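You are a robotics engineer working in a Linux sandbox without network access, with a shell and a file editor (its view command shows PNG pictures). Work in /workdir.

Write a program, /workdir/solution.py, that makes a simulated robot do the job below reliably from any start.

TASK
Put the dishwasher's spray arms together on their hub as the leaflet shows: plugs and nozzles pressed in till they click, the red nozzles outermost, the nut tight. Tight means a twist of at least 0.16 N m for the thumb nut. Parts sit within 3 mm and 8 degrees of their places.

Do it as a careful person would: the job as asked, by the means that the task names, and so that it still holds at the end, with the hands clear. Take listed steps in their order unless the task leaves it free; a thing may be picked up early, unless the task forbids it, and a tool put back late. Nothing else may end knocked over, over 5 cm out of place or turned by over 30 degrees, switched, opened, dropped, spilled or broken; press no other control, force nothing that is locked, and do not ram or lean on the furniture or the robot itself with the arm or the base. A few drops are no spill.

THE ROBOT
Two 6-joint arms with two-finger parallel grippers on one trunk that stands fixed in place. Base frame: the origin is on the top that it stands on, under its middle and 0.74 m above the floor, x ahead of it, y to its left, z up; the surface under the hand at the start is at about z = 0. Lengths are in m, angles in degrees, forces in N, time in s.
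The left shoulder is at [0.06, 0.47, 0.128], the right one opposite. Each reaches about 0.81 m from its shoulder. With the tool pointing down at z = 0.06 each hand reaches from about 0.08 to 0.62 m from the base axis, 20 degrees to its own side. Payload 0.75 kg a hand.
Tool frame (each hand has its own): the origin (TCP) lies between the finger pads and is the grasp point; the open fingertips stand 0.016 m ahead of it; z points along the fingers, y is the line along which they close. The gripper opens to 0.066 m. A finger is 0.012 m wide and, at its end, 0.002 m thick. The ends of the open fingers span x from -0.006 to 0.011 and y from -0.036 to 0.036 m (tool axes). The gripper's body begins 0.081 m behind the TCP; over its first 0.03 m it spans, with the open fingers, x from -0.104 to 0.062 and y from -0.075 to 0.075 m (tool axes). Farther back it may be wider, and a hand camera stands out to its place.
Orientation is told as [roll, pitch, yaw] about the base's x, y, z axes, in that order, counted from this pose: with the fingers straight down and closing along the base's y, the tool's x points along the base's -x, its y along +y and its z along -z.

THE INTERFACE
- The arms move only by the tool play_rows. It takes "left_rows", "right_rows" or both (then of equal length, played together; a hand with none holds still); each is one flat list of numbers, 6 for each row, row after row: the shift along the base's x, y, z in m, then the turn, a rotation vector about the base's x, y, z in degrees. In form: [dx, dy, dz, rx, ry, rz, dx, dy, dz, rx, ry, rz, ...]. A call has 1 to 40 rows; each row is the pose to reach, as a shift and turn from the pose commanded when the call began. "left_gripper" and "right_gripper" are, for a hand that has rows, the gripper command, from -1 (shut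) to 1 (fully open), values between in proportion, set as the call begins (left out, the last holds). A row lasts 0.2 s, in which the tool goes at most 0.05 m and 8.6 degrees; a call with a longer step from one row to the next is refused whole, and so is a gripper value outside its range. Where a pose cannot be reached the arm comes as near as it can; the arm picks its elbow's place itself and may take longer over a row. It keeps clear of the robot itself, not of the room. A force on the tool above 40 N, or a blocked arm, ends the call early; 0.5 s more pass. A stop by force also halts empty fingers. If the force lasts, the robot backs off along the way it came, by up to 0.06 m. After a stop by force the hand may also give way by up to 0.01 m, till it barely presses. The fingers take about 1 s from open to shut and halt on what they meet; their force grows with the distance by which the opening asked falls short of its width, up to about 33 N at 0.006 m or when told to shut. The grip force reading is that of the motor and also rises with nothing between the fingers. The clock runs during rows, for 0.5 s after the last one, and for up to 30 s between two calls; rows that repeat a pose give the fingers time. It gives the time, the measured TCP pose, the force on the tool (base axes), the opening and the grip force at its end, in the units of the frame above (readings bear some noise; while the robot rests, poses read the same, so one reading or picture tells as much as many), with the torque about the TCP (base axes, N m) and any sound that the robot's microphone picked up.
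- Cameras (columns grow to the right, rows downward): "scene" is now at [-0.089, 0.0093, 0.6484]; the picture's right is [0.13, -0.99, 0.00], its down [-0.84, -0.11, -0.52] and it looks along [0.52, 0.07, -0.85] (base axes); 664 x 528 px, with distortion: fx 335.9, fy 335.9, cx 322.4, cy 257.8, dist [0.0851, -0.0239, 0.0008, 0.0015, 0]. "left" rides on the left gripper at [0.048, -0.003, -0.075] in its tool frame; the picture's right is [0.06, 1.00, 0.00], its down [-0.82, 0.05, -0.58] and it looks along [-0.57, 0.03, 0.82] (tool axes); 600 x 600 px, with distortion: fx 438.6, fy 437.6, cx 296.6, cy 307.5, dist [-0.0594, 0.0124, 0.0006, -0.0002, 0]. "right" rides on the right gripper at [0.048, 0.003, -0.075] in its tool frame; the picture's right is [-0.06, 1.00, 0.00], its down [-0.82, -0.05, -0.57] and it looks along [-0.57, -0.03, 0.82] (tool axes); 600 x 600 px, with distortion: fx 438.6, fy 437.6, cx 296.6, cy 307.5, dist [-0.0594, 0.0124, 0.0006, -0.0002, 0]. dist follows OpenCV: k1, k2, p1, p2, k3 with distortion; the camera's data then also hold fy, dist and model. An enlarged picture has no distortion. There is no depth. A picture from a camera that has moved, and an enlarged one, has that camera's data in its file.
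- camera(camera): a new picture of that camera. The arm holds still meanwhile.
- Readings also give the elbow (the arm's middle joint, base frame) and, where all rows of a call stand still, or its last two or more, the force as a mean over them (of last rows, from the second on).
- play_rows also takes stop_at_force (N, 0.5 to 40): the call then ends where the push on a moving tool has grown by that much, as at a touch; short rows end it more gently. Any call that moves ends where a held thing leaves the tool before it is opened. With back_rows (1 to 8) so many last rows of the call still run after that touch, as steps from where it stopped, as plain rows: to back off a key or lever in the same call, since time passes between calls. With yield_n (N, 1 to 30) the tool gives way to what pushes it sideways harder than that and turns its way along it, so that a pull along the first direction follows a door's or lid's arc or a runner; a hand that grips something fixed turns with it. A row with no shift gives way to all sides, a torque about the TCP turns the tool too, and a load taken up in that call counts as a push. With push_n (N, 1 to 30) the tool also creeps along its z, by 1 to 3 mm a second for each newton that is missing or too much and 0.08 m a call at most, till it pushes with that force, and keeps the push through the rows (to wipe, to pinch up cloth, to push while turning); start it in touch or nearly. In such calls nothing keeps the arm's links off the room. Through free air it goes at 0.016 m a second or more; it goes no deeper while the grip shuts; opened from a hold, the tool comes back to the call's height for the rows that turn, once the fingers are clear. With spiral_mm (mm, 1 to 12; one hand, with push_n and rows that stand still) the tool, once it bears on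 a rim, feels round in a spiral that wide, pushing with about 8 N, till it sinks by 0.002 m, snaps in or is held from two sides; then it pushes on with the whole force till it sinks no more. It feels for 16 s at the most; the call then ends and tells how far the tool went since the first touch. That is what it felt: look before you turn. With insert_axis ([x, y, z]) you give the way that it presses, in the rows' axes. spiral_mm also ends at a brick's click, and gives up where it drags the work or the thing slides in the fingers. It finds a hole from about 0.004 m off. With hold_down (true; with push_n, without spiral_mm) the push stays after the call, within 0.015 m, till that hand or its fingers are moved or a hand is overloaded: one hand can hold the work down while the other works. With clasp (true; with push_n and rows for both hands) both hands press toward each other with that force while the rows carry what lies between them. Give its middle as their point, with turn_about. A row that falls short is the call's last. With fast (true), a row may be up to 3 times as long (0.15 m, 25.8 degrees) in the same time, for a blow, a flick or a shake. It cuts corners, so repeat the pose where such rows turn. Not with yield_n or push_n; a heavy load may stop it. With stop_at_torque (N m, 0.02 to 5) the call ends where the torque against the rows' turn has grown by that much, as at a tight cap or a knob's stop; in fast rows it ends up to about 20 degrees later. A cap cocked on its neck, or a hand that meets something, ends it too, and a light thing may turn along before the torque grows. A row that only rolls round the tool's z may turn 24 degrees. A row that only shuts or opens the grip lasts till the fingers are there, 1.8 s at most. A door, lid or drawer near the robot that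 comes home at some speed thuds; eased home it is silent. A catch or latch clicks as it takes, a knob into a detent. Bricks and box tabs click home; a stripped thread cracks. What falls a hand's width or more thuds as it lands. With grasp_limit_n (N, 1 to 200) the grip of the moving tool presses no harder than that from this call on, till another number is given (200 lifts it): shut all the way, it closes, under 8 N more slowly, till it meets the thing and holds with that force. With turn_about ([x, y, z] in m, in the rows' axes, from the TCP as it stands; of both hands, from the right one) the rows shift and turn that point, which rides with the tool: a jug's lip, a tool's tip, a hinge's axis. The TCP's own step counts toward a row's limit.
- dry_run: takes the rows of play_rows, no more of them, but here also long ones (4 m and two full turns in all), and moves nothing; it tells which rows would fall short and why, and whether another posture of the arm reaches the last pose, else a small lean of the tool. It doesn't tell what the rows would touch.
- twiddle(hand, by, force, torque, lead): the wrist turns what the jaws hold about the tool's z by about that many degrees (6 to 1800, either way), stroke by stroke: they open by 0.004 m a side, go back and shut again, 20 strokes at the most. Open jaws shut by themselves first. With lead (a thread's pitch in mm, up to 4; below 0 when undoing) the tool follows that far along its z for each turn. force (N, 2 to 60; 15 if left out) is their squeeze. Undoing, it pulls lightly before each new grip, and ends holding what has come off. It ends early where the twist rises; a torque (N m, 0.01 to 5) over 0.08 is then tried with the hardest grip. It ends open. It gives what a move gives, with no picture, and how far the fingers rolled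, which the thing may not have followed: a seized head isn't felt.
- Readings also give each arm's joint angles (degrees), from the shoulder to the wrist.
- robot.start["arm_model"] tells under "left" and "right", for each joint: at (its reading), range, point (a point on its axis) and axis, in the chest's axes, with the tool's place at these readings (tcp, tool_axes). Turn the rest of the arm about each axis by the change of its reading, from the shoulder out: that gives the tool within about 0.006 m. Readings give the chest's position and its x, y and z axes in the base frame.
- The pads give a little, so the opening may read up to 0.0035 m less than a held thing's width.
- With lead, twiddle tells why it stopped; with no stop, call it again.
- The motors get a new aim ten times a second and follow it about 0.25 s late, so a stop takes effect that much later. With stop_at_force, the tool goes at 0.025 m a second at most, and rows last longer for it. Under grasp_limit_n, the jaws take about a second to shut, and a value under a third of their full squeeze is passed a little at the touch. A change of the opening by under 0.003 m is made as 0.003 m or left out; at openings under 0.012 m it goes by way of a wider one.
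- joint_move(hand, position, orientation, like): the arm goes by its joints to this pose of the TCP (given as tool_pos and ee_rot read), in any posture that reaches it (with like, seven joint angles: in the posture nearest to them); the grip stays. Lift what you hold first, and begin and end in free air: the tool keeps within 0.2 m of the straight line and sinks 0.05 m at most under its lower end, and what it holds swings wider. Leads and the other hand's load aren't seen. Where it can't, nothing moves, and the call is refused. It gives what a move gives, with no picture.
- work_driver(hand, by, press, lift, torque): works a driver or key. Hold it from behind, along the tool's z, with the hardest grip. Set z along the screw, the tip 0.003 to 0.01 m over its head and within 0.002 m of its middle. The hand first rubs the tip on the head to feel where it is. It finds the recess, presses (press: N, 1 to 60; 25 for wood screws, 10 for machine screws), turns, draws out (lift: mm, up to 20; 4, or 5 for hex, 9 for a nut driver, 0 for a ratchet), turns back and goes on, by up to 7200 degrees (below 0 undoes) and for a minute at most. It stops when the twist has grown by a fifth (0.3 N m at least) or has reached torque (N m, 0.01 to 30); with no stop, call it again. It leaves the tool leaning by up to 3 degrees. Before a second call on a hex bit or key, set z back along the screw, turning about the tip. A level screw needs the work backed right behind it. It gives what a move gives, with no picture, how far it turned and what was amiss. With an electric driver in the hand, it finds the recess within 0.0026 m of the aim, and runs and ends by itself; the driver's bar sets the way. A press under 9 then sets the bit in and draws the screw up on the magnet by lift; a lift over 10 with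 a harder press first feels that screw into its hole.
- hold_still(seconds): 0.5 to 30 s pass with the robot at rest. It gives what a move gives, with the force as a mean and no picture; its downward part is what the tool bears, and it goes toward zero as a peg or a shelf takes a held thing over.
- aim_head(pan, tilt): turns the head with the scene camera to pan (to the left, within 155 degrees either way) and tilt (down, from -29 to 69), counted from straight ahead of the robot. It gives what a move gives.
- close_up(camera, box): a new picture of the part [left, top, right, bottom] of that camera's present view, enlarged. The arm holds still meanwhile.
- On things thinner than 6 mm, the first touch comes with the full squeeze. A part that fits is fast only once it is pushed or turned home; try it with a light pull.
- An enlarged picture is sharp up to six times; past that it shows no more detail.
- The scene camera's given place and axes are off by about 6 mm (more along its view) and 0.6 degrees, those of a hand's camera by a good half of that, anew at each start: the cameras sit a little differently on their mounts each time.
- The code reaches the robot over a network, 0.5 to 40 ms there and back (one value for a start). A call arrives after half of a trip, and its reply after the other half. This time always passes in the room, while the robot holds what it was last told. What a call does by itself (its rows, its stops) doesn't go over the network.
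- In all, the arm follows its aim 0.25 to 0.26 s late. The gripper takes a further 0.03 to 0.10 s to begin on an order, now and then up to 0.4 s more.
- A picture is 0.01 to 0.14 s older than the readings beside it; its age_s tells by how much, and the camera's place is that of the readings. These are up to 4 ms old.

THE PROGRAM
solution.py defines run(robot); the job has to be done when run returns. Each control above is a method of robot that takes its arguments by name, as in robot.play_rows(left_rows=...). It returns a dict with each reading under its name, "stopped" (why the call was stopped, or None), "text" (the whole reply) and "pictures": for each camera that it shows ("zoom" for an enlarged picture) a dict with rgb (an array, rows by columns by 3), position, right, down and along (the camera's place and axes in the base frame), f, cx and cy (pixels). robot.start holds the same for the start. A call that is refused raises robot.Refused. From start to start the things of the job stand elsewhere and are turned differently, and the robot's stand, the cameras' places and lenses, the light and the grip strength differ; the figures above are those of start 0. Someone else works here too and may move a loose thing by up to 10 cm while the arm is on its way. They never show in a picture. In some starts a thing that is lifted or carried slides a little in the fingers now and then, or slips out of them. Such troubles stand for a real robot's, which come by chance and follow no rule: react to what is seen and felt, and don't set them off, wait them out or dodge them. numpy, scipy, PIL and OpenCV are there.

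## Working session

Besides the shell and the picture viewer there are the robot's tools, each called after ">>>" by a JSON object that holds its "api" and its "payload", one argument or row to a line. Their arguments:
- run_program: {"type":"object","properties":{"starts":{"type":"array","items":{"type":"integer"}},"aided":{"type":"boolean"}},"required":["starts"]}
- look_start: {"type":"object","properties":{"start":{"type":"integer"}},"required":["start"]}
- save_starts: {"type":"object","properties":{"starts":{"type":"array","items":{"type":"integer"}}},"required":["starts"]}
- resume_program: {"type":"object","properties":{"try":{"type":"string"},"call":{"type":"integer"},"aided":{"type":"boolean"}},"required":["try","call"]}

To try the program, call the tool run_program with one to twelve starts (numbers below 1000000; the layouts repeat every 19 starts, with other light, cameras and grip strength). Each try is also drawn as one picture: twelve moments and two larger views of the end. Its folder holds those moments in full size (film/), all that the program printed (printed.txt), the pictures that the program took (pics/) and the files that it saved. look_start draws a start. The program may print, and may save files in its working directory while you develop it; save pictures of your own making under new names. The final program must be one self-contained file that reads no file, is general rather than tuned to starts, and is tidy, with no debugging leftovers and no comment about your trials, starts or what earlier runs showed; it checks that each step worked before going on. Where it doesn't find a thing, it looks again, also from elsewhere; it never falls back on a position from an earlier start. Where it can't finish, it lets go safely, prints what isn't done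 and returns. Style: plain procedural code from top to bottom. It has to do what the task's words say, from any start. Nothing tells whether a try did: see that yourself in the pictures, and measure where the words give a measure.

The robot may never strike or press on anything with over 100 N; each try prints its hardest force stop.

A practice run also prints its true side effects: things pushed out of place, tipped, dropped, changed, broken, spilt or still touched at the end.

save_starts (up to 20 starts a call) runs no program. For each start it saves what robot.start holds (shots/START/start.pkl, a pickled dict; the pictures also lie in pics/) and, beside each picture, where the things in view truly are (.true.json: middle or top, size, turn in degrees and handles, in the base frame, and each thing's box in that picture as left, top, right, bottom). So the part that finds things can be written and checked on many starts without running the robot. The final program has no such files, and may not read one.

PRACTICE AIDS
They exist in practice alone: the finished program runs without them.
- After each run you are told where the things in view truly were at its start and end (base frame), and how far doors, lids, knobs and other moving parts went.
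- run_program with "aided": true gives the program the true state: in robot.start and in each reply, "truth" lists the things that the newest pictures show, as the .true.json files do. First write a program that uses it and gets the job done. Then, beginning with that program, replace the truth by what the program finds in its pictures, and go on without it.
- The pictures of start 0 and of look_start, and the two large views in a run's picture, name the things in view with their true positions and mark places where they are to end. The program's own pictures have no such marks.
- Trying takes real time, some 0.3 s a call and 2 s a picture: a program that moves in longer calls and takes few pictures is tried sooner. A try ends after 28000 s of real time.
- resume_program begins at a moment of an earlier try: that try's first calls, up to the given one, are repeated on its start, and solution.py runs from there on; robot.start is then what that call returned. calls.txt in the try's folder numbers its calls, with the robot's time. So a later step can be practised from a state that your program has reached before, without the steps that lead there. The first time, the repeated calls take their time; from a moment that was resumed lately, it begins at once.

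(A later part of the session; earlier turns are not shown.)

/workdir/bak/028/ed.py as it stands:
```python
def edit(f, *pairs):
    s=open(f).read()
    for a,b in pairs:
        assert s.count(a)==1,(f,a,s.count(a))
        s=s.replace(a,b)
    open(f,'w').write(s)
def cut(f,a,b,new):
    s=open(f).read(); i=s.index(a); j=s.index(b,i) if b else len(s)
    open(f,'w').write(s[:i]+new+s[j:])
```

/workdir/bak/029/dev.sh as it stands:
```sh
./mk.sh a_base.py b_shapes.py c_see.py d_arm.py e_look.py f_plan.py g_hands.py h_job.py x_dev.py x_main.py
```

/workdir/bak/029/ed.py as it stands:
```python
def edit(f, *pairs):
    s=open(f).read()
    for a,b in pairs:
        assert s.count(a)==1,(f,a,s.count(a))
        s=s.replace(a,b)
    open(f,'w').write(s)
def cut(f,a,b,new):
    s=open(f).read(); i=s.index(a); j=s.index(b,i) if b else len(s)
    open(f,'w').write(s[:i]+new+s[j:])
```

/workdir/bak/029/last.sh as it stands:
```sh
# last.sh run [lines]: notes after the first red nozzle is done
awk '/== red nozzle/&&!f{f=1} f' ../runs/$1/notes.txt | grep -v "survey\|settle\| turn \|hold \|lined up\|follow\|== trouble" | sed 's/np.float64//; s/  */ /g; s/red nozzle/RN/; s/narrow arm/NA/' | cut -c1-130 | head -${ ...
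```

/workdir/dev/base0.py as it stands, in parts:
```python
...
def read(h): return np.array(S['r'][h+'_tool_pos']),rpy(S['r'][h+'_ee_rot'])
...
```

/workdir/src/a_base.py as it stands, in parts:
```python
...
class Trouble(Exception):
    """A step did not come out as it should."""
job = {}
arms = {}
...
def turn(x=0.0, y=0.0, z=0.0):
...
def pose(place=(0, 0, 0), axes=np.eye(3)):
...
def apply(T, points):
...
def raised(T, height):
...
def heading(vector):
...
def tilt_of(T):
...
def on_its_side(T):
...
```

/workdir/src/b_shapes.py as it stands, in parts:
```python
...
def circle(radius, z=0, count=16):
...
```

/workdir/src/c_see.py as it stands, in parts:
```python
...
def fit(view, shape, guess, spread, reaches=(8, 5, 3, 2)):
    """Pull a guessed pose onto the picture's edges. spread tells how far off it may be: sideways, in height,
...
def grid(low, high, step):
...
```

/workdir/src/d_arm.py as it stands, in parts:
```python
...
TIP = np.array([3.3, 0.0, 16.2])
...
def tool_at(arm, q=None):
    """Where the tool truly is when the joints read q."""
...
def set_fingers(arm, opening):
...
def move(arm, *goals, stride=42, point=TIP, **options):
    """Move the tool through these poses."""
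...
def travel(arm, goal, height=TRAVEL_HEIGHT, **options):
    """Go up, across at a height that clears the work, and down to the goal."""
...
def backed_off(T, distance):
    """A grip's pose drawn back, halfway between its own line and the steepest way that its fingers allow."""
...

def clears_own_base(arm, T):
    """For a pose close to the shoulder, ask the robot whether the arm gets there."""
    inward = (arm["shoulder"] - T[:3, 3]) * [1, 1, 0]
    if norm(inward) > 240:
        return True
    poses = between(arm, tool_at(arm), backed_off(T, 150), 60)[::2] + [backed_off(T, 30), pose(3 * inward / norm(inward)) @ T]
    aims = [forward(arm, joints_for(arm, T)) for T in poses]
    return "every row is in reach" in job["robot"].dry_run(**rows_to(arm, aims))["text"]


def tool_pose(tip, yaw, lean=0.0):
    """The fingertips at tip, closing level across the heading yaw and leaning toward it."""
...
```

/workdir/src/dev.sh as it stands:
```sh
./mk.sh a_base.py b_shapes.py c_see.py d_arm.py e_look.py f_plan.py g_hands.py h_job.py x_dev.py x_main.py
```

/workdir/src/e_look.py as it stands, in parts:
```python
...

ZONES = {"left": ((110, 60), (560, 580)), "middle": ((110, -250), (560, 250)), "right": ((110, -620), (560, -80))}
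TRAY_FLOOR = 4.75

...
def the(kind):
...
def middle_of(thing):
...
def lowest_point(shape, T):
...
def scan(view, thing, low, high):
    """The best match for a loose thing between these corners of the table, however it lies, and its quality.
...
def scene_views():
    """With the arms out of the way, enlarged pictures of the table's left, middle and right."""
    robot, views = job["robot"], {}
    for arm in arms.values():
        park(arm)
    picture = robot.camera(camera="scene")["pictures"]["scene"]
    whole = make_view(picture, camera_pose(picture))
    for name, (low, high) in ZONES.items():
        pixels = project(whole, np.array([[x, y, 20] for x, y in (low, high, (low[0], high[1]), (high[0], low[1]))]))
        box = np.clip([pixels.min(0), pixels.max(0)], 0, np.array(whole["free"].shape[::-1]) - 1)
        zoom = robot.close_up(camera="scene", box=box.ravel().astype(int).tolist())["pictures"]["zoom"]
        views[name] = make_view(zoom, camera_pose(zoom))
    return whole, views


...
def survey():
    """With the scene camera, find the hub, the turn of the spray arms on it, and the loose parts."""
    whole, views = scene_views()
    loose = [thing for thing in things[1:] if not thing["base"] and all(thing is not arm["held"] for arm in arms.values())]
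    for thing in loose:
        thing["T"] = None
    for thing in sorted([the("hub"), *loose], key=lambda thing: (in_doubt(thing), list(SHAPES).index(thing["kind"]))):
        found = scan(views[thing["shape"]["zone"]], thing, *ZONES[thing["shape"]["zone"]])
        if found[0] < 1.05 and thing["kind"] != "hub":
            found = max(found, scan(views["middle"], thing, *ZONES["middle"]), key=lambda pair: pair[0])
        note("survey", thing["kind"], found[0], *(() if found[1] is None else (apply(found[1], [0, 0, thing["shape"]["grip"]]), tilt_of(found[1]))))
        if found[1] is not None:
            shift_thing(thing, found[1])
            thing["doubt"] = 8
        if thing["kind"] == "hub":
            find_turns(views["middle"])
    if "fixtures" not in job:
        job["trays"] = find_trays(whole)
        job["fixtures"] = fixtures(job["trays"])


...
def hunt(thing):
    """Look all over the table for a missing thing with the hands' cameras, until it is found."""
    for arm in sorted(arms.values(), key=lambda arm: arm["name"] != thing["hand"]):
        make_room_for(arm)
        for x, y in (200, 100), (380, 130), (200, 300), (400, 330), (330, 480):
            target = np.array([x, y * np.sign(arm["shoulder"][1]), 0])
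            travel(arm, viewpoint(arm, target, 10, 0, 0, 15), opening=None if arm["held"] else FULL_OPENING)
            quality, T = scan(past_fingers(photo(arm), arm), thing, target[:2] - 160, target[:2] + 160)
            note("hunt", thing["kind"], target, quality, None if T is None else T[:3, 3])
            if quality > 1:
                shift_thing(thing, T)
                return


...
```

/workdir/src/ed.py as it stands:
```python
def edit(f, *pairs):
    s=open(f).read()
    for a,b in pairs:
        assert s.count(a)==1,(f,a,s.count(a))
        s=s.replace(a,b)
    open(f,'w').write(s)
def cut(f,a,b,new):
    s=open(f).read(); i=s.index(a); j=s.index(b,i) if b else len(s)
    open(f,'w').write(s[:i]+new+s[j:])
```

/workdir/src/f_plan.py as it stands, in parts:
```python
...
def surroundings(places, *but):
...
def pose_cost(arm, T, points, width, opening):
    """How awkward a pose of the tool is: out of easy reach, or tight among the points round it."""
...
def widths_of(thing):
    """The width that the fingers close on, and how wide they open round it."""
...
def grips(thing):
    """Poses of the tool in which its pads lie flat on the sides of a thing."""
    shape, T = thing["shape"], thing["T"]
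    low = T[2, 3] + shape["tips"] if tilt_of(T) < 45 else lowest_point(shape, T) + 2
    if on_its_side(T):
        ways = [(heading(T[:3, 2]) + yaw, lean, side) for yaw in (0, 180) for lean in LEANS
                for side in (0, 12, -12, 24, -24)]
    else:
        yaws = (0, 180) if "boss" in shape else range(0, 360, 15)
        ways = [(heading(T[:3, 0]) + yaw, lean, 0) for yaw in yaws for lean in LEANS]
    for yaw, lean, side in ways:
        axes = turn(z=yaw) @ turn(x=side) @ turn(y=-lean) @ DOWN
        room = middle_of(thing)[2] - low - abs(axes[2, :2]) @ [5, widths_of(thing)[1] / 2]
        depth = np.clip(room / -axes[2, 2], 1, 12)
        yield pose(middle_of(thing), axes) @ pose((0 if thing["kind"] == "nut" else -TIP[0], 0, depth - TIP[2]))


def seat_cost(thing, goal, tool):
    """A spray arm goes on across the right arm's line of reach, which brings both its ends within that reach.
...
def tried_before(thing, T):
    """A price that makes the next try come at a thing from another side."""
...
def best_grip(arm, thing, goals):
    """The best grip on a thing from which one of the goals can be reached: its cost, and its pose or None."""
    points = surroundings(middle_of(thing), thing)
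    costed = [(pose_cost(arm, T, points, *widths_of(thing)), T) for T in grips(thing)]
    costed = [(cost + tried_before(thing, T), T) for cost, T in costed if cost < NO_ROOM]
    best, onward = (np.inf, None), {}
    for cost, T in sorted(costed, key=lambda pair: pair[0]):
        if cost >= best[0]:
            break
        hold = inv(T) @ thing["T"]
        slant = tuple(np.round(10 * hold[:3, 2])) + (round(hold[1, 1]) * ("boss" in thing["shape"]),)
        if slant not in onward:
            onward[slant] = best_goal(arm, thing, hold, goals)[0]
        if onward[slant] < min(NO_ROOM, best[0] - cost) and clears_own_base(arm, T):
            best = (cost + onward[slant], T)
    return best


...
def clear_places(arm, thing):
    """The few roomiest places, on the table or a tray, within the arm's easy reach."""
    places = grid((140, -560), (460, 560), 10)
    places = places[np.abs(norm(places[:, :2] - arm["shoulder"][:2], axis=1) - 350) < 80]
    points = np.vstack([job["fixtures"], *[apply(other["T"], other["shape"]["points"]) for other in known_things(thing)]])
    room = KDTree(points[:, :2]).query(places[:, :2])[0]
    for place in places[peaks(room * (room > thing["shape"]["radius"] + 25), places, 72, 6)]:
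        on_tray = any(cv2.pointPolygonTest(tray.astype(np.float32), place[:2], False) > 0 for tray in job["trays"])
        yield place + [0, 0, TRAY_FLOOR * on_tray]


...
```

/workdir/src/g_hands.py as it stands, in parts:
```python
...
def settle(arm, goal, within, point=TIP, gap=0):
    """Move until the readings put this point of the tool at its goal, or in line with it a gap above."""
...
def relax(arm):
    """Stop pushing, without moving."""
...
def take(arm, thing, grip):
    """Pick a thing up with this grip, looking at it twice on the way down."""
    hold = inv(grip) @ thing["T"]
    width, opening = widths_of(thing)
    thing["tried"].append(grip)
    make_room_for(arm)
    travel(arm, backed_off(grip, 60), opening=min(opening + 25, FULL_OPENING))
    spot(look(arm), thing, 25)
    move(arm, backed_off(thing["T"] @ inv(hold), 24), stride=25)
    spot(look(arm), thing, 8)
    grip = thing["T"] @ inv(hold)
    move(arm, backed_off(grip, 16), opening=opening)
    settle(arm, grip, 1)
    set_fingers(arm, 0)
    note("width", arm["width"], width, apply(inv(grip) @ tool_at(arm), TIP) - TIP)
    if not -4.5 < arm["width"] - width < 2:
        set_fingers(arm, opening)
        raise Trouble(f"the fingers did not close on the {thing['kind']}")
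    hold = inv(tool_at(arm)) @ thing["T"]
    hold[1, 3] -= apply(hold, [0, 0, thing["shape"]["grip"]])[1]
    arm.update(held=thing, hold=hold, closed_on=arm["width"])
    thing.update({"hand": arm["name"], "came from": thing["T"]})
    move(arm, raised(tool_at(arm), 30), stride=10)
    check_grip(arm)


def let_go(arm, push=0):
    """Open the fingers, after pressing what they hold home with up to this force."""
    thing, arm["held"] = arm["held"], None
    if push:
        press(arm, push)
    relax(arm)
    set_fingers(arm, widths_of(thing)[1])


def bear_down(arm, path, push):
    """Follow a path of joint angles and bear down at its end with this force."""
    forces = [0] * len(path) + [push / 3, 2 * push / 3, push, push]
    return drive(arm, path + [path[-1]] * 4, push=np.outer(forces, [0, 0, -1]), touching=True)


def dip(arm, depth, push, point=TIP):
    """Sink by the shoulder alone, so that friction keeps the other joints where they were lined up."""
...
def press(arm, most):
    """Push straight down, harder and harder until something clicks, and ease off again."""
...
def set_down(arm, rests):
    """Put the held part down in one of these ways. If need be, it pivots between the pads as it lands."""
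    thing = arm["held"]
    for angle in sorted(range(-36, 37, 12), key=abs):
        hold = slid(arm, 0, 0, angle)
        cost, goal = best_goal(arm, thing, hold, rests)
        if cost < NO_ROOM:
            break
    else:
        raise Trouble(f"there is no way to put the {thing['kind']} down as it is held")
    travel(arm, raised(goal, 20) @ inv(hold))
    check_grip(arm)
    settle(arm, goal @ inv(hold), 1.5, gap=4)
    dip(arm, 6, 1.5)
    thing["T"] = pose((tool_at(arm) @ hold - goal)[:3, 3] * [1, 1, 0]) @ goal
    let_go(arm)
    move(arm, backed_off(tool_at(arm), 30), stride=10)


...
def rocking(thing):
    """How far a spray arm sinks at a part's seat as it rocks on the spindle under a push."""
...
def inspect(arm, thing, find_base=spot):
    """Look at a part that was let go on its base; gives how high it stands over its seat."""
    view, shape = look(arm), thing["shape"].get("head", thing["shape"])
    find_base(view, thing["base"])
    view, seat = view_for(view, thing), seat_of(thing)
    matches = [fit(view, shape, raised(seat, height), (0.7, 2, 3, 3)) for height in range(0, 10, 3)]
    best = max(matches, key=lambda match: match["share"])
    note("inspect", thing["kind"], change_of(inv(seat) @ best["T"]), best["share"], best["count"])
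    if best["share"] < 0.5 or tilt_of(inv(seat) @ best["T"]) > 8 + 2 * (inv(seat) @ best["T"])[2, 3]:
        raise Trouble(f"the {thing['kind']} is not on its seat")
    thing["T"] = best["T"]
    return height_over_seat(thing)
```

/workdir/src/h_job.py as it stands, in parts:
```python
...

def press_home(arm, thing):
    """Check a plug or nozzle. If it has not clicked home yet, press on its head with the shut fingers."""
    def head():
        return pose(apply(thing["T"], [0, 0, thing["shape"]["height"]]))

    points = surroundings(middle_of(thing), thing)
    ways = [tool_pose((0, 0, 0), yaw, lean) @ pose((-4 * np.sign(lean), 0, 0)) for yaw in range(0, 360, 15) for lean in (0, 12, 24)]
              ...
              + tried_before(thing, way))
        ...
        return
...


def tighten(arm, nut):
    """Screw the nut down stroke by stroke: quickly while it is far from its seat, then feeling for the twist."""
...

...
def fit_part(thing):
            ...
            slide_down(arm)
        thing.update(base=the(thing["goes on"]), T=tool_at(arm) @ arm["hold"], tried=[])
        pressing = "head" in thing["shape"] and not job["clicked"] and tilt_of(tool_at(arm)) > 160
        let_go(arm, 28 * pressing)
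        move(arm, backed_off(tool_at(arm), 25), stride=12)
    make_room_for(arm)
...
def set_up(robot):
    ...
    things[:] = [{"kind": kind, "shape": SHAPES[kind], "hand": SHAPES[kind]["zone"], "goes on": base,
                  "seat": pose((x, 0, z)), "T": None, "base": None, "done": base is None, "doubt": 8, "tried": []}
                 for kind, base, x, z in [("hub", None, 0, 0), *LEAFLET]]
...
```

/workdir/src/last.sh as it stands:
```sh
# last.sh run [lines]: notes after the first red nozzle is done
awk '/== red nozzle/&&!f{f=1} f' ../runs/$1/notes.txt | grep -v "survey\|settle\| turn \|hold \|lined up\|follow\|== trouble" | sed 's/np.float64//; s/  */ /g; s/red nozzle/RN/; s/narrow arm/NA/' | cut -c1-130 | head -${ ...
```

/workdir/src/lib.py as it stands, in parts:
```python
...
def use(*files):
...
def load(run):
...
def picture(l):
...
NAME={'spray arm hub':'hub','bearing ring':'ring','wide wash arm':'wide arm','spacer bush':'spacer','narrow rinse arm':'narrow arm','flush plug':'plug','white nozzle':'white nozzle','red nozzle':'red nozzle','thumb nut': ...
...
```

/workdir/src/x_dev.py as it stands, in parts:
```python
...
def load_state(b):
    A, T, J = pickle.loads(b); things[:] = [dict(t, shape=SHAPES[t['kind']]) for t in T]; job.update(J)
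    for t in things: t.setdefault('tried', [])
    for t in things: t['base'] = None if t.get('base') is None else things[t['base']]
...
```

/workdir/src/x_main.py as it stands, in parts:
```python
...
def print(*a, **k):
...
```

```bash
cd /workdir/src; cat > t34.py <<'E'
"""holds on lying nozzles"""
import sys,glob; sys.path.insert(0,'/workdir/src')
from lib import *
use('a_base.py','b_shapes.py','c_see.py','d_arm.py','e_look.py','f_plan.py','g_hands.py','h_job.py','x_dev.py')
for d in sorted(sum([glob.glob(f'/workdir/runs/{r}_*') for r in sys.argv[1:]],[])):
    st,L=load(d.split('/')[-1]); seen=set()
    for l in L:
        if not l['state']: continue
        load_state(l['state']); arm=arms['right']; t=arm['held']
        if t and t['kind']=='red nozzle' and on_its_side(t['came from']):
            g=t['tried'][-1] if t['tried'] else None; key=tuple(t['came from'][:3,3].round())
            if (key,'b') in seen: continue
            first=key not in seen; seen.add(key if first else (key,'b'))
            print(d[-8:],l['n'],middle_of(dict(t,T=t['came from'])).round(),'lean %.0f side %.0f'%(heading([-g[2,2],-g[2,0]]),np.degrees(np.arcsin(g[2,1]))),'planned' if first else 'seen   ',(apply(arm['hold'],[0,0,16.5])-TIP).round(1),arm['hold'][:3,2].round(2))
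E
python3 t34.py 029
```

```text
9_start1 542 [ 271. -415.   13.] lean 44 side 0 planned [ 0.3  0.  -4.2] [ 0.72  0.   -0.7 ]
9_start1 548 [ 271. -415.   13.] lean 44 side 0 seen    [ 0.2  0.1 -4.4] [ 0.71  0.   -0.7 ]
_start12 552 [ 189. -342.   13.] lean 44 side -12 planned [-0.4 -0.  -0.9] [ 0.72  0.   -0.7 ]
_start12 559 [ 189. -342.   13.] lean 44 side -12 seen    [-0.8  0.1 -0.6] [ 0.71 -0.   -0.71]
_start13 540 [ 139. -210.    7.] lean 44 side -12 planned [-0.6  0.  -0.8] [ 0.72 -0.   -0.69]
_start13 544 [ 139. -210.    7.] lean 44 side -12 seen    [-0.3  0.1 -1.2] [ 0.71 -0.   -0.7 ]
_start14 609 [ 402. -340.   13.] lean 44 side 0 planned [-0.7  0.  -4.4] [ 0.72 -0.01 -0.69]
_start14 613 [ 402. -340.   13.] lean 44 side 0 seen    [-0.4  0.  -4.8] [ 0.72 -0.   -0.7 ]
_start15 557 [ 228. -299.   13.] lean 35 side -12 planned [-0.4  0.  -1.8] [ 0.82  0.   -0.57]
_start15 561 [ 228. -299.   13.] lean 35 side -12 seen    [-0.3  0.1 -2.5] [ 0.81 -0.   -0.58]
_start16 517 [ 248. -326.   13.] lean 44 side -12 planned [-0.7 -0.  -2. ] [ 0.72  0.   -0.69]
_start16 521 [ 248. -326.   13.] lean 44 side -12 seen    [-1.1  0.  -2.4] [ 0.71  0.   -0.7 ]
_start18 538 [ 175. -394.    8.] lean 35 side -24 planned [ 0.1 -0.  -0.2] [ 0.82  0.   -0.57]
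_start18 541 [ 175. -394.    8.] lean 35 side -24 seen    [ 0.3  0.  -0.7] [ 0.8  0.  -0.6]
_start18 576 [ 422. -238.   13.] lean 44 side 0 planned [-0.6 -0.  -4.6] [ 0.72  0.   -0.7 ]
_start18 579 [ 422. -238.   13.] lean 44 side 0 seen    [-0.5  0.1 -5.3] [ 0.71  0.   -0.7 ]
9_start5 599 [ 360. -299.   13.] lean 44 side 0 planned [ 0.5  0.  -3.9] [ 0.72  0.   -0.69]
9_start5 605 [ 360. -299.   13.] lean 44 side 0 seen    [ 0.8  0.  -4.8] [ 0.71  0.   -0.7 ]
9_start7 596 [ 138. -153.   10.] lean 44 side 0 planned [-0.8  0.  -4. ] [ 0.72  0.   -0.69]
9_start7 599 [ 138. -153.   10.] lean 44 side 0 seen    [-0.5  0.1 -3.7] [ 0.71 -0.   -0.71]
9_start9 565 [ 222. -343.   13.] lean 35 side -24 planned [ 0.3  0.  -0.1] [ 0.82  0.   -0.57]
9_start9 568 [ 222. -343.   13.] lean 35 side -24 seen    [ 0.8  0.1 -0.5] [ 0.81  0.   -0.58]
9_start9 602 [ 382. -229.   13.] lean 44 side 0 planned [-0.6  0.  -4.9] [ 0.72 -0.   -0.7 ]
9_start9 610 [ 382. -229.   13.] lean 44 side 0 seen    [-0.4  0.1 -4.9] [ 0.71 -0.   -0.7 ]
```

```bash
cd /workdir/src; python3 v.py -p 029_start11 588 594 598 596 605 602
```

```text
(no output)
```

View /tmp/a.png

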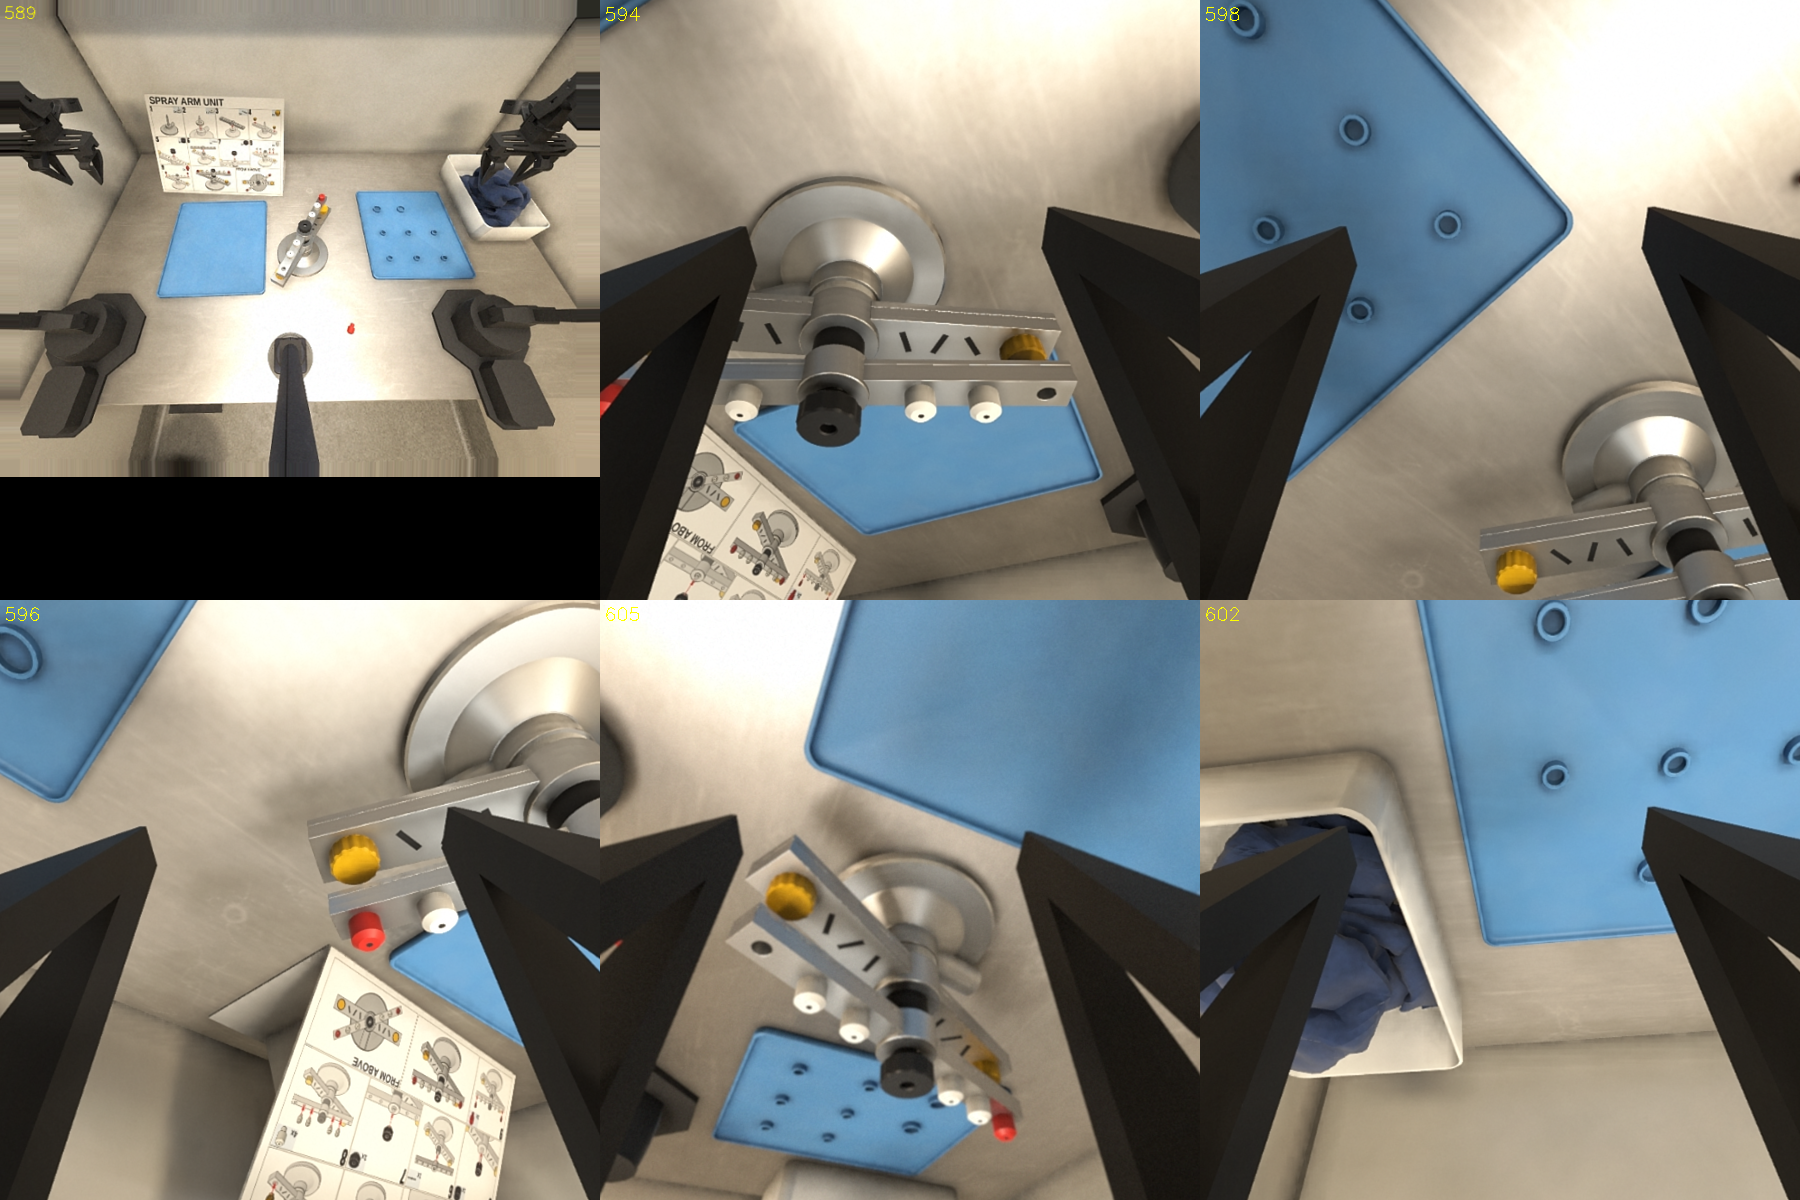

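```bash
cd /workdir/src; sh last.sh 029_start9 34 | cut -c1-150; sh last.sh 029_start18 32 | cut -c1-150; sh last.sh 029_start12 24 | cut -c1-150
```

```text
 [553] == RN: call 553 t 865.1
 [554] grip RN right 14.97 ((41.55384921953902), array([ -57.4 , 10.9 , 130.15, 13.75, 76.29, -126.04]))
 [556] spot RN [ 1.84 2.04 -0.36] [-0.26 -0.13 0.1 ] 0.96 87
 [558] spot RN [ 0.06 0.01 -0.23] [ 0.27 0.13 -0.1 ] 0.92 79
 [561] width 15.6 16.94 [-0.29 0.02 -0.86]
 [565] spot NA [0.76 2.53 2.24] [0.59 0.03 0.27] 0.92 155
 [573] in hole RN -120 [-0.24 -1.97 9.6 ] [ 0.52 -0.53 1.15 0.51 -3.12 -2.41] 0.88 46
Trying again, as there is no way to put the RN in place as it is held.
Trying again, as there is no way to put the RN in place as it is held.
 [591] grip RN right 9.39 ((44.0), array([-14.97, 24.93, 107.99, -51.18, 67.2 , 129.06]))
 [593] spot RN [-1.84 0.75 -0.43] [ 0.71 0.41 -3.33] 0.93 81
 [595] spot RN [0.23 0.2 0.06] [-0.2 -0.1 0.09] 0.96 78
 [599] width 15.6 16.94 [0.61 0.08 0.7 ]
 [602] spot NA [3.37 1.99 1.87] [ 0.36 0.11 -0.38] 0.83 206
 [613] in hole RN -119 [ 0.7 10.28 6.2 ] [-0.44 0.46 1.41 1.91 -2.33 4.08] 0.74 17
 [616] spot NA [ 0.19 -0.37 2.22] [ 0.2 -0.08 4.17] 0.86 218
 [636] in hole RN -119 [ 1.63 -0.19 11.32] [-1.3 -0.37 0.77 0.02 -3.72 -1.11] 0.95 19
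 [639] spot NA [-0.38 -0.7 1.51] [ 0.23 0.07 -0.77] 0.87 218
 [650] in hole RN -119 [ 0.03 -0.13 6.97] [ 0.19 -0.54 0.37 -0.22 -3.62 -0.5 ] 0.92 24
 [655] spot NA [-0.04 0.08 0.98] [ 0.17 0.21 -0.34] 0.92 210
 [655] inspect RN [ 0.17 -0.16 5.6 2.52 0.57 -0. ] 0.96 77
 [660] press 8 [ 0.2 -0.87 -1.86] [2.4, 9.8, 9.6] 0.0
 [661] press 12 [ 0.21 -0.19 -3.1 ] [1.0, 2.8, 10.2] 0.0
 [662] press 16 [-0.48 -0.2 -6.86] [-1.3, -3.2, 12.0] 0.0
 [663] ['heard: snap']
 [663] press 20 [-1.09 -1.65 -7.79] [0.6, 4.0, 15.5] 0.0
 [666] spot NA [-0.18 -0.15 1.21] [0.11 0.24 0.07] 0.91 223
 [666] inspect RN [ 0.19 0.07 -0.22 2.45 0.49 0. ] 0.95 76
 [666] == RN: call 666 t 1066.3
The spray arms are put together.
calls 668 sim 1073.5 real 2216
 [527] == RN: call 527 t 831.2
 [528] grip RN right 15.74 ((41.55384921953902), array([ -33.25, 6.64, 139.14, -0.39, 72.2 , -143.88]))
 [530] spot RN [-0.05 1.74 -0.37] [-1.7 0.98 3.13] 0.9 84
 [532] spot RN [0.16 0.62 0.19] [ 0.97 -0.42 -0.68] 0.87 75
 [535] width 15.5 16.94 [-0.12 0.37 -0.82]
 [538] spot NA [-0.11 -1.55 -0.7 ] [-0.82 0.4 0.26] 0.92 255
 [549] in hole RN -120 [ 1.56 -3.05 8.18] [-0.04 -0. -0.18 0.62 0.16 -1.26] 0.88 15
Trying again, as there is no way to put the RN in place as it is held.
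Trying again, as there is no way to put the RN in place as it is held.
 [566] grip RN right 8.86 ((44.0), array([-14.79, 29.71, 99.96, -43.17, 68.08, 128.65]))
 [568] spot RN [-2.13 0.34 -0.68] [0.25 0.14 0.77] 0.94 82
 [570] spot RN [ 0.33 -0.48 0.4 ] [-0.43 -0.25 -0.03] 0.95 76
 [573] width 15.5 16.94 [0.55 0.61 0.46]
 [576] spot NA [ 0.5 -0.95 0.47] [-0.36 0.45 -0.45] 0.89 236
 [582] in hole RN -120 [-0.06 0.02 5.19] [ 0.31 0.02 0.6 0.02 -3.37 -0.28] 0.94 88
 [587] spot NA [-0.08 0.3 0.51] [-0.36 0.29 0.32] 0.89 209
 [587] inspect RN [ 0.24 -0.03 4.78 2.84 1.67 0. ] 0.94 74
 [592] press 8 [ 0.1 0. -0.2] [1.2, 5.4, 7.5] 0.0
 [593] press 12 [ 0.5 -0.66 -0.85] [-1.9, -6.4, 6.9] 0.0
 [594] press 16 [ 0.32 -1.01 -1.71] [1.2, 3.7, 12.0] 0.0
 [595] ['heard: snap']
 [595] press 20 [-1.48 -0.64 -7.57] [-0.8, -0.9, 16.9] 0.0
 [598] spot NA [-0.1 0.06 0.21] [-0.29 0.4 -0.02] 0.93 221
 [598] inspect RN [ 0.19 -0. -1.04 0.32 -0.13 0. ] 0.9 72
 [598] == RN: call 598 t 964.1
The spray arms are put together.
calls 600 sim 971.0 real 1880
 [539] == RN: call 539 t 895.8
 [541] grip RN right 11.41 ((45.28179620260286), array([ -56.29, 16.39, 124.24, 9.53, 83.77, -155.56]))
 [543] spot RN [ 0.56 0.5 -0.33] [-0.29 0.04 -1.15] 0.9 82
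 [545] spot RN [0.16 0.2 0.11] [-0.05 0.01 -0.05] 0.95 79
 [548] width 15.5 16.94 [ 0.45 0.57 -0.24]
 [552] spot NA [ 0.14 -0.56 1.57] [-0.6 -0.72 -0.76] 0.87 209
 [562] in hole RN -120 [-0.07 -0.08 7.14] [ 0.63 -0.24 1.44 -0.39 -3.54 -0.6 ] 0.93 27
 [567] spot NA [1.07 0.25 1.62] [-0.45 -0.39 -0.56] 0.85 156
 [567] inspect RN [-0.01 -0.14 6.72 2.25 0.78 -0. ] 0.9 72
 [574] press 8 [-1.7 -0.61 -2.21] [2.2, 5.9, 11.2] 0.0
 [575] press 12 [-1.55 -0.44 -3.11] [-0.9, -3.8, 13.2] 0.0
 [576] press 16 [-3.11 -3.83 -3.41] [2.5, 6.0, 15.0] 0.0
 [577] press 20 [-3.02 -2.99 -5.01] [-2.2, -10.0, 19.1] 0.0
 [578] press 24 [-2.8 -2.75 -5.31] [0.7, -0.8, 26.4] 0.0
 [579] press 28 [-3.17 -3.41 -5.71] [2.0, 0.9, 31.5] 0.0
 [582] spot NA [ 0.11 -0.27 1.36] [-0.87 -0.58 -1.93] 0.87 179
 [582] inspect RN [-0.17 0.22 4.54 2.45 -3.93 0. ] 0.95 75
Trying again, as the RN did not click home.
 [590] spot NA [-2.07 -0.19 1.9 ] [-0.52 -0.71 -0.7 ] 0.85 97
 [590] inspect RN [ 0.08 0.14 4.46 2.55 -4.37 0. ] 0.92 74
 [596] press 8 [-1.81 -2.25 -1.23] [2.6, 8.4, 11.5] 0.0
 [597] press 12 [-1.93 -2.47 -1.73] [-0.4, 3.6, 15.0] 0.0
 [598] press 16 [-2.43 -3.72 -2.55] [-1.3, -3.6, 14.9] 0.0
 [599] press 20 [-3.11 -4.72 -3.57] [-0.5, 2.7, 26.1] 0.0
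```

```bash
cd /workdir/src; python3 - <<'E'
from ed import *
edit('d_arm.py',
('''def clears_own_base(arm, T):
    """For a pose close to the shoulder, ask the robot whether the arm gets there."""
    inward = (arm["shoulder"] - T[:3, 3]) * [1, 1, 0]
    if norm(inward) > 240:
        return True
''','''def clears_own_base(arm, T, opening):
    """For a grip close to the shoulder, ask the robot whether the arm gets there with its fingers this far open."""
    inward = (arm["shoulder"] - T[:3, 3]) * [1, 1, 0]
    if norm(inward) > 240 or arm["held"]:
        return True
    if abs(arm["width"] - opening) > 3:
        set_fingers(arm, opening)
'''))
edit('f_plan.py',
('clears_own_base(arm, T):','clears_own_base(arm, T, widths_of(thing)[1]):'),
('else lowest_point(shape, T) + 2','else lowest_point(shape, T) + 1.5'),
('np.clip(room / -axes[2, 2], 1, 12)','np.clip(room / -axes[2, 2], 2, 12)'),
('grid((140, -560), (460, 560), 10)','grid((190, -560), (460, 560), 10)'))
edit('g_hands.py',
('''    move(arm, backed_off(thing["T"] @ inv(hold), 24), stride=25)
''','''    move(arm, backed_off(thing["T"] @ inv(hold), 24), stride=25, opening=opening)
'''),
('''    move(arm, backed_off(grip, 16), opening=opening)
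''','''    move(arm, backed_off(grip, 16))
'''))
edit('e_look.py',
('''ZONES = {"left": ((110, 60), (560, 580)), "middle": ((110, -250), (560, 250)), "right": ((110, -620), (560, -80))}
''','''ZONES = {"left": ((110, 60), (560, 580)), "middle": ((110, -250), (560, 250)), "right": ((110, -620), (560, -80)),
         "near": ((-30, -340), (130, 340))}
'''),
('''enlarged pictures of the table's left, middle and right.''','''a picture of the whole table and an enlarged one of each zone.'''),
('''        if found[0] < 1.05 and thing["kind"] != "hub":
            found = max(found, scan(views["middle"], thing, *ZONES["middle"]), key=lambda pair: pair[0])
''','''        for zone in ("middle", "near"):
            if found[0] < 1.05 and thing["kind"] != "hub":
                found = max(found, scan(views[zone], thing, *ZONES[zone]), key=lambda pair: pair[0])
'''),
('''for x, y in (200, 100), (380, 130), (200, 300), (400, 330), (330, 480):''','''for x, y in (200, 100), (380, 130), (200, 300), (400, 330), (330, 480), (80, 200):'''))
E
cat t28.py; cat t31.py; cat t32.py
```

```text
"""regression of survey on logged pictures"""
import sys; sys.path.insert(0,'/workdir/src')
from lib import *
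use('a_base.py','b_shapes.py','c_see.py','d_arm.py','e_look.py','f_plan.py','g_hands.py','h_job.py','x_dev.py')
import re,time
N=[]
def note(*a): N.append(a)
out=[]
for run_ in sys.argv[1:]:
    st,L=load(run_); seen=set()
    for k,l in enumerate(L):
        if l['call']=='camera' and l['kw']['camera']=='scene':
            load_state(L[k+3]['state']); key=tuple((bool(t['base']),t['done']) for t in things)+tuple(bool(a['held']) for a in arms.values())
            if key in seen: continue
            seen.add(key)
            def scene_views():
                V=[make_view(p,camera_pose(p)) for p in map(picture,L[k:k+4])]
                return V[0],dict(zip(ZONES,V[1:]))
            N.clear(); t0=time.time(); survey(); tr=l['reply']['truth']; row=[]
            for a in N:
                if a[0]=='turn': row.append(f'turn {a[2]:.0f}/{a[3]:.2f}'); continue
                C=[1000*np.array(x['centre']) for x in tr if NAME.get(x['name'])==a[1]]
                e=min([norm((c-a[3])[:2]) for c in C]+[999]) if len(a)>3 else -1
                out.append((run_,l['n'],a[1],a[2],e))
                if e>30 or e<0 or a[2]<1.08: row.append(f'{a[1]} q{a[2]:.2f} e{e:.0f}')
            print(run_[4:],l['n'],'done',sum(t['done'] for t in things),'t',round(time.time()-t0),*row,sep=' | ',flush=True)
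for kind in SHAPES:
    print(kind,'true',np.percentile([o[3] for o in out if o[2]==kind and 0<=o[4]<=30] or [0],[0,5,50]),'false',np.array([o[3] for o in out if o[2]==kind and o[4]>30]))
"""scan in hand pictures (hunts and tray views): true and false qualities"""
import sys; sys.path.insert(0,'/workdir/src')
from lib import *
use('a_base.py','b_shapes.py','c_see.py','d_arm.py','e_look.py','f_plan.py','g_hands.py','h_job.py','x_dev.py')
import re,time
for run_ in sys.argv[1:]:
    st,L=load(run_); byn={l['n']:l for l in L}; row=[]
    for m in list(re.finditer(r'\[(\d+)\] hunt ([a-z ]+) \[(.*?)\] ([\d.]+)',open(f'/workdir/runs/{run_}/notes.txt').read()))[:14]:
        l=byn[int(m.group(1))]; load_state(l['state']); arm=arms[l['kw']['camera']]; th=[t for t in things if t['kind']==m.group(2) and t['T'] is None][0]
        v=past_fingers(make_view(picture(l),camera_at(arm,arm['q'])),arm); tg=np.array(m.group(3).split(),float)
        q,T=scan(v,th,tg[:2]-160,tg[:2]+160)
        if T is not None: row.append(f"{m.group(1)} {m.group(2)} old {m.group(4)} q{q:.2f} e{min([norm(1000*np.array(x['centre'])-apply(T,[0,0,12])) for x in l['reply']['truth'] if NAME.get(x['name'])==m.group(2)]+[999]):.0f}")
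        elif float(m.group(4))>0: row.append(f"{m.group(1)} none, old {m.group(4)}")
    print(run_,row,flush=True)
import sys; sys.path.insert(0,'/workdir/src')
from lib import *
use('a_base.py','b_shapes.py','c_see.py','d_arm.py','e_look.py','f_plan.py','g_hands.py','h_job.py','x_dev.py')
def note(*a): print(*a)
run_=sys.argv[1]; st,L=load(run_); byn={l['n']:l for l in L}; ims=[]
for n in sys.argv[3:]:
    l=byn[int(n)]; load_state(l['state']); arm=arms[l['kw']['camera']]
    class R:
        def camera(s,camera): return {'pictures':{camera:picture(l)}}
    job['robot']=R(); v=look(arm); t=[t for t in things if t['kind']==sys.argv[2] and not t['done']] or [the(sys.argv[2])]; t=t[0]
    ims.append(overlay(view_for(v,t),[(t['shape'],t['T'])]))
    try: spot(v,t,25)
    except Trouble as e: print(e)
    ims.append(overlay(view_for(v,t),[(t['shape'],t['T'])],3,2)); print([x for x in l['reply']['truth'] if NAME.get(x['name'])==t['kind']][-2:])
mont(ims,4,400)
```

```bash
cd /workdir/src; python3 - <<'E'
from ed import *
cut('h_job.py','def press_home(arm, thing):','def tighten(arm, nut):','''def over_head(thing, axes):
    """The tool with these axes and its fingertips, or their lower corner if it leans, on a plug's or nozzle's head."""
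    top = apply(thing["T"], [0, 0, thing["shape"]["height"]])
    return pose(top, axes) @ pose(-TIP - [4 * (axes[2, 2] > -0.999), 0, 0])


def press_again(arm, thing, axes):
    """Press a plug or nozzle that stands in its hole, by turns held by its head and with the shut fingers on top."""
    thing["presses"] += 1
    if thing["presses"] % 2:
        grip = pose(middle_of(thing), axes) @ pose((-TIP[0], 0, 4 - TIP[2]))
        move(arm, raised(grip, 18), opening=widths_of(thing)[1])
        settle(arm, grip, 0.7)
        set_fingers(arm, 0)
        dip(arm, rocking(thing), 3)
        press(arm, 32)
        let_go(arm, thing)
    else:
        move(arm, raised(over_head(thing, axes), 12), opening=0)
        settle(arm, over_head(thing, axes), 0.7, gap=4)
        dip(arm, 4 + rocking(thing), 3)
        press(arm, 36)


def press_home(arm, thing):
    """Check a plug or nozzle, and press it from one side after another until it has clicked home."""
    points = surroundings(middle_of(thing), thing)
    for _ in range(3):
        ways = [over_head(thing, tool_pose(np.zeros(3), yaw, lean)[:3, :3]) for yaw in range(0, 360, 15) for lean in (0, 12, 24)]
        way = min(ways, key=lambda T: pose_cost(arm, T, points, 0, 0) + seat_cost(thing, thing["T"], T) + tried_before(thing, T))
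        thing["tried"].append(way)
        travel(arm, raised(way, 25), opening=40)
        if inspect(arm, thing) < 2.8 and job["clicked"]:
            return
        press_again(arm, thing, way[:3, :3])
        move(arm, raised(over_head(thing, way[:3, :3]), 25), stride=15, opening=40)
        if inspect(arm, thing) < (2.8 if job["clicked"] else 1.8):
            return
    raise Trouble(f"the {thing['kind']} did not click home")


''')
edit('h_job.py',
('''        thing.update(base=the(thing["goes on"]), T=tool_at(arm) @ arm["hold"], tried=[])
        pressing = "head" in thing["shape"] and not job["clicked"] and tilt_of(tool_at(arm)) > 160
        let_go(arm, 28 * pressing)
''','''        thing.update(base=the(thing["goes on"]), T=tool_at(arm) @ arm["hold"], tried=[], presses=0)
        if "head" in thing["shape"] and not job["clicked"] and tilt_of(tool_at(arm)) > 160:
            arm["held"], thing["presses"] = None, 1
            press(arm, 28)
        let_go(arm, thing)
'''),
('''"doubt": 8, "tried": []}''','''"doubt": 8, "tried": [], "presses": 0}'''))
cut('g_hands.py','def let_go(arm, push=0):','def bear_down','''def let_go(arm, thing):
    arm["held"] = None
    relax(arm)
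    set_fingers(arm, widths_of(thing)[1])


''')
edit('g_hands.py',('    let_go(arm)\n','    let_go(arm, thing)\n'))
edit('x_dev.py',("for t in things: t.setdefault('tried', [])","for t in things: t.setdefault('tried', []); t.setdefault('presses', 0)"))
E
cat > t35.py <<'E'
"""inspect regression"""
import sys,glob; sys.path.insert(0,'/workdir/src')
from lib import *
use('a_base.py','b_shapes.py','c_see.py','d_arm.py','e_look.py','f_plan.py','g_hands.py','h_job.py','x_dev.py')
import re
N=[]
def note(*a): N.append(a)
for d in sorted(sum([glob.glob(f'/workdir/runs/{r}*') for r in sys.argv[2:]],[])):
    st,L=load(d.split('/')[-1]); byn={l['n']:l for l in L}
    for m in re.finditer(r'\[(\d+)\] inspect ([a-z ]+) \[(.*?)\] ([\d.]+)',open(d+'/notes.txt').read()):
        if float(m[4])>float(sys.argv[1]): continue
        l=byn[int(m[1])]; load_state(l['state']); arm=arms[l['kw']['camera']]
        class R:
            def camera(s,camera): return {'pictures':{camera:picture(l)}}
        job['robot']=R(); t=[t for t in things if t['kind']==m[2] and not t['done']][0]; N.clear()
        try: r=round(inspect(arm,t),1)
        except Trouble as e: r='TROUBLE'
        tr=[x for x in l['reply'].get('truth',[]) if NAME.get(x['name'])==m[2]]; tr=min(tr,key=lambda x:norm(1000*np.array(x['centre'])-middle_of(t))) if tr else None
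        print(d[-8:],m[1],m[2],'old',m[4],np.array(m[3].split(),float)[:5].round(1),'new',round(N[-1][-2],2),N[-1][2][:5].round(1),r,tr and (tr['centre'][2],tr.get('tilt')))
E
python3 t35.py 0.75 029
```

```text
9_start1 159 plug old 0.69 [ 0.1 -0.7  1.  -1.3 -1.4] new 0.69 [ 0.1 -0.7  1.  -1.3 -1.4] 1.0 (0.082, 0)
9_start1 187 plug old 0.72 [-0.1 -0.5  0.6 -1.4 -1. ] new 0.72 [-0.1 -0.5  0.6 -1.3 -1. ] 0.6 (0.082, 0)
_start11 616 red nozzle old 0.12 [-0.2 -0.1  0.5 -0.2  1.3] new 0.12 [-0.2 -0.1  0.5 -0.2  1.3] TROUBLE (0.009, 90)
_start11 646 red nozzle old 0.24 [ 0.  -0.4 -1.8  0.2  2.8] new 0.24 [ 0.  -0.4 -1.8  0.2  2.8] TROUBLE (0.009, 90)
_start11 654 red nozzle old 0.1 [-0.2 -0.9  3.7 -3.2  0.8] new 0.1 [-0.2 -0.9  3.7 -3.2  0.8] TROUBLE (0.009, 90)
_start11 684 red nozzle old 0.24 [ 0.3  1.   5.9  1.7 -1. ] new 0.24 [ 0.3  1.   5.9  1.7 -1. ] TROUBLE (0.009, 90)
_start11 692 red nozzle old 0.18 [ 0.6 -0.4  6.1 -0.5 -2.5] new 0.18 [ 0.6 -0.4  6.1 -0.5 -2.5] TROUBLE (0.009, 90)
_start11 722 red nozzle old 0.22 [ 0.1  0.7  5.5  1.7 -0.2] new 0.22 [ 0.1  0.7  5.5  1.7 -0.2] TROUBLE (0.009, 90)
_start11 730 red nozzle old 0.33 [ 0.1  0.5 -2.   0.8  2.2] new 0.33 [ 0.1  0.5 -2.   0.8  2.2] TROUBLE (0.009, 90)
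_start12 147 plug old 0.75 [ 0.2 -0.3 -0.  -0.4 -0.8] new 0.75 [ 0.2 -0.3 -0.  -0.4 -0.8] -0.0 (0.082, 0)
_start12 175 plug old 0.72 [ 0.2 -0.5 -0.1 -1.3 -1. ] new 0.72 [ 0.2 -0.5 -0.1 -1.3 -1. ] -0.1 (0.082, 0)
_start14 154 plug old 0.74 [-0.4 -0.1  0.3 -0.   0.6] new 0.74 [-0.4 -0.1  0.3 -0.   0.6] 0.3 (0.082, 0)
_start14 182 plug old 0.75 [-0.3 -1.   1.9 -2.4 -0.7] new 0.75 [-0.3 -1.   1.9 -2.4 -0.7] 1.9 (0.082, 0)
_start15 596 red nozzle old 0.4 [ 2.   0.   4.  -5.4 -5.7] new 0.4 [ 2.   0.   4.  -5.3 -5.7] TROUBLE (0.137, 6)
_start15 648 red nozzle old 0.41 [-2.4 -0.5  3.5  0.6  6.8] new 0.41 [-2.4 -0.5  3.5  0.6  6.8] TROUBLE (0.134, 6)
_start15 700 red nozzle old 0.55 [-1.2 -0.7  5.2 -0.4 -2.4] new 0.55 [-1.1 -0.7  5.2 -0.4 -2.4] 5.2 (0.134, 8)
_start16 165 plug old 0.71 [-0.4 -0.2  0.6 -0.2  0.1] new 0.71 [-0.4 -0.2  0.6 -0.2  0.1] 0.6 (0.082, 0)
_start17 139 plug old 0.75 [-0.4  0.2 -0.1  0.4  0.8] new 0.75 [-0.3  0.2 -0.1  0.4  0.8] -0.1 (0.082, 0)
_start17 167 plug old 0.69 [ 0.  -0.4  0.5 -1.  -1.2] new 0.69 [ 0.  -0.4  0.5 -1.  -1.2] 0.5 (0.082, 0)
9_start5 143 plug old 0.73 [ 0.  -0.8  1.9 -1.  -1.6] new 0.73 [ 0.  -0.8  1.9 -0.9 -1.6] 1.9 (0.082, 0)
9_start7 148 plug old 0.69 [-0.3 -0.2  0.6 -0.  -0.2] new 0.69 [-0.3 -0.2  0.6 -0.  -0.2] 0.6 (0.082, 0)
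9_start7 175 plug old 0.73 [ 0.2 -0.7  0.9 -1.2 -1.6] new 0.73 [ 0.2 -0.7  0.9 -1.2 -1.6] 0.9 (0.082, 0)
9_start9 147 plug old 0.73 [-0.1 -0.7  0.5 -1.  -0.4] new 0.73 [-0.1 -0.7  0.5 -1.  -0.4] 0.5 (0.082, 0)
9_start9 174 plug old 0.75 [ 0.2 -0.6 -0.2 -1.3 -0.8] new 0.75 [ 0.2 -0.6 -0.3 -1.3 -0.7] -0.3 (0.082, 0)
```

```bash
cd /workdir/src; python3 - <<'E'
from ed import *
edit('g_hands.py',
('''    matches = [fit(view, shape, raised(seat, height), (0.7, 2, 3, 3)) for height in range(0, 10, 3)]
    best = max(matches, key=lambda match: match["share"])
''','''    for leans in [(0, 0, 0)], circle(6, count=6):
        guesses = [raised(seat, height) @ pose(axes=turn(*lean)) for height in range(0, 10, 3) for lean in leans]
        best = max((fit(view, shape, guess, (0.7, 2, 3, 3)) for guess in guesses), key=lambda match: match["share"])
        if best["share"] > 0.6:
            break
'''))
E
python3 t35.py 0.65 029 026 028
```

```text
6_start6 708 red nozzle old 0.3 [-0.9 -1.2 -1.1 -1.3  0.2] new 0.94 [ 0.3 -0.  -0.4 -1.4 -1.2] -0.4 (0.129, 1)
6_start9 665 red nozzle old 0.3 [-1.4  1.9 -1.3  1.8  1.8] new 0.94 [ 0.3  0.1 -0.7 -1.8 -1.8] -0.7 (0.129, 3)Traceback (most recent call last):
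  File "/workdir/src/t35.py", line 9, in <module>
    st,L=load(d.split('/')[-1]); byn={l['n']:l for l in L}
         ~~~~^^^^^^^^^^^^^^^^^^
  File "/workdir/src/lib.py", line 6, in load
    d=glob.glob(f'/workdir/runs/{run}')[0]; st,L=pickle.load(open(d+'/log.pkl','rb'))
                                                             ~~~~^^^^^^^^^^^^^^^^^^^
FileNotFoundError: [Errno 2] No such file or directory: '/workdir/runs/028_start11/log.pkl'
```

```bash
cd /workdir/src; python3 t35.py 0.65 029; sh dev.sh
```

```text
_start11 616 red nozzle old 0.12 [-0.2 -0.1  0.5 -0.2  1.3] new 0.23 [ 1.9 -0.7 -3.1  2.8  3.4] TROUBLE (0.009, 90)
_start11 646 red nozzle old 0.24 [ 0.  -0.4 -1.8  0.2  2.8] new 0.33 [ 2.6  0.9 -1.4  6.   1.2] TROUBLE (0.009, 90)
_start11 654 red nozzle old 0.1 [-0.2 -0.9  3.7 -3.2  0.8] new 0.19 [-2.6 -0.7 -1.7  1.9 -3.2] TROUBLE (0.009, 90)
_start11 684 red nozzle old 0.24 [ 0.3  1.   5.9  1.7 -1. ] new 0.3 [-0.5 -0.4  9.  -5.9 -5.7] TROUBLE (0.009, 90)
_start11 692 red nozzle old 0.18 [ 0.6 -0.4  6.1 -0.5 -2.5] new 0.25 [-0.   1.   3.1  4.8 -6.2] TROUBLE (0.009, 90)
_start11 722 red nozzle old 0.22 [ 0.1  0.7  5.5  1.7 -0.2] new 0.25 [ 2.3 -0.9 -1.6  6.1 -1.7] TROUBLE (0.009, 90)
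_start11 730 red nozzle old 0.33 [ 0.1  0.5 -2.   0.8  2.2] new 0.34 [ 2.7 -1.  -1.5 -5.6 -0.2] TROUBLE (0.009, 90)
_start15 596 red nozzle old 0.4 [ 2.   0.   4.  -5.4 -5.7] new 0.95 [-0.   0.1  7.5 -6.4  0.8] 7.5 (0.137, 6)
_start15 648 red nozzle old 0.41 [-2.4 -0.5  3.5  0.6  6.8] new 0.96 [-0.   0.   4.8  1.6 -6.1] 4.8 (0.134, 6)
_start15 700 red nozzle old 0.55 [-1.2 -0.7  5.2 -0.4 -2.4] new 0.99 [ 0.  -0.   5.6  2.7 -7.8] 5.6 (0.134, 8)
```

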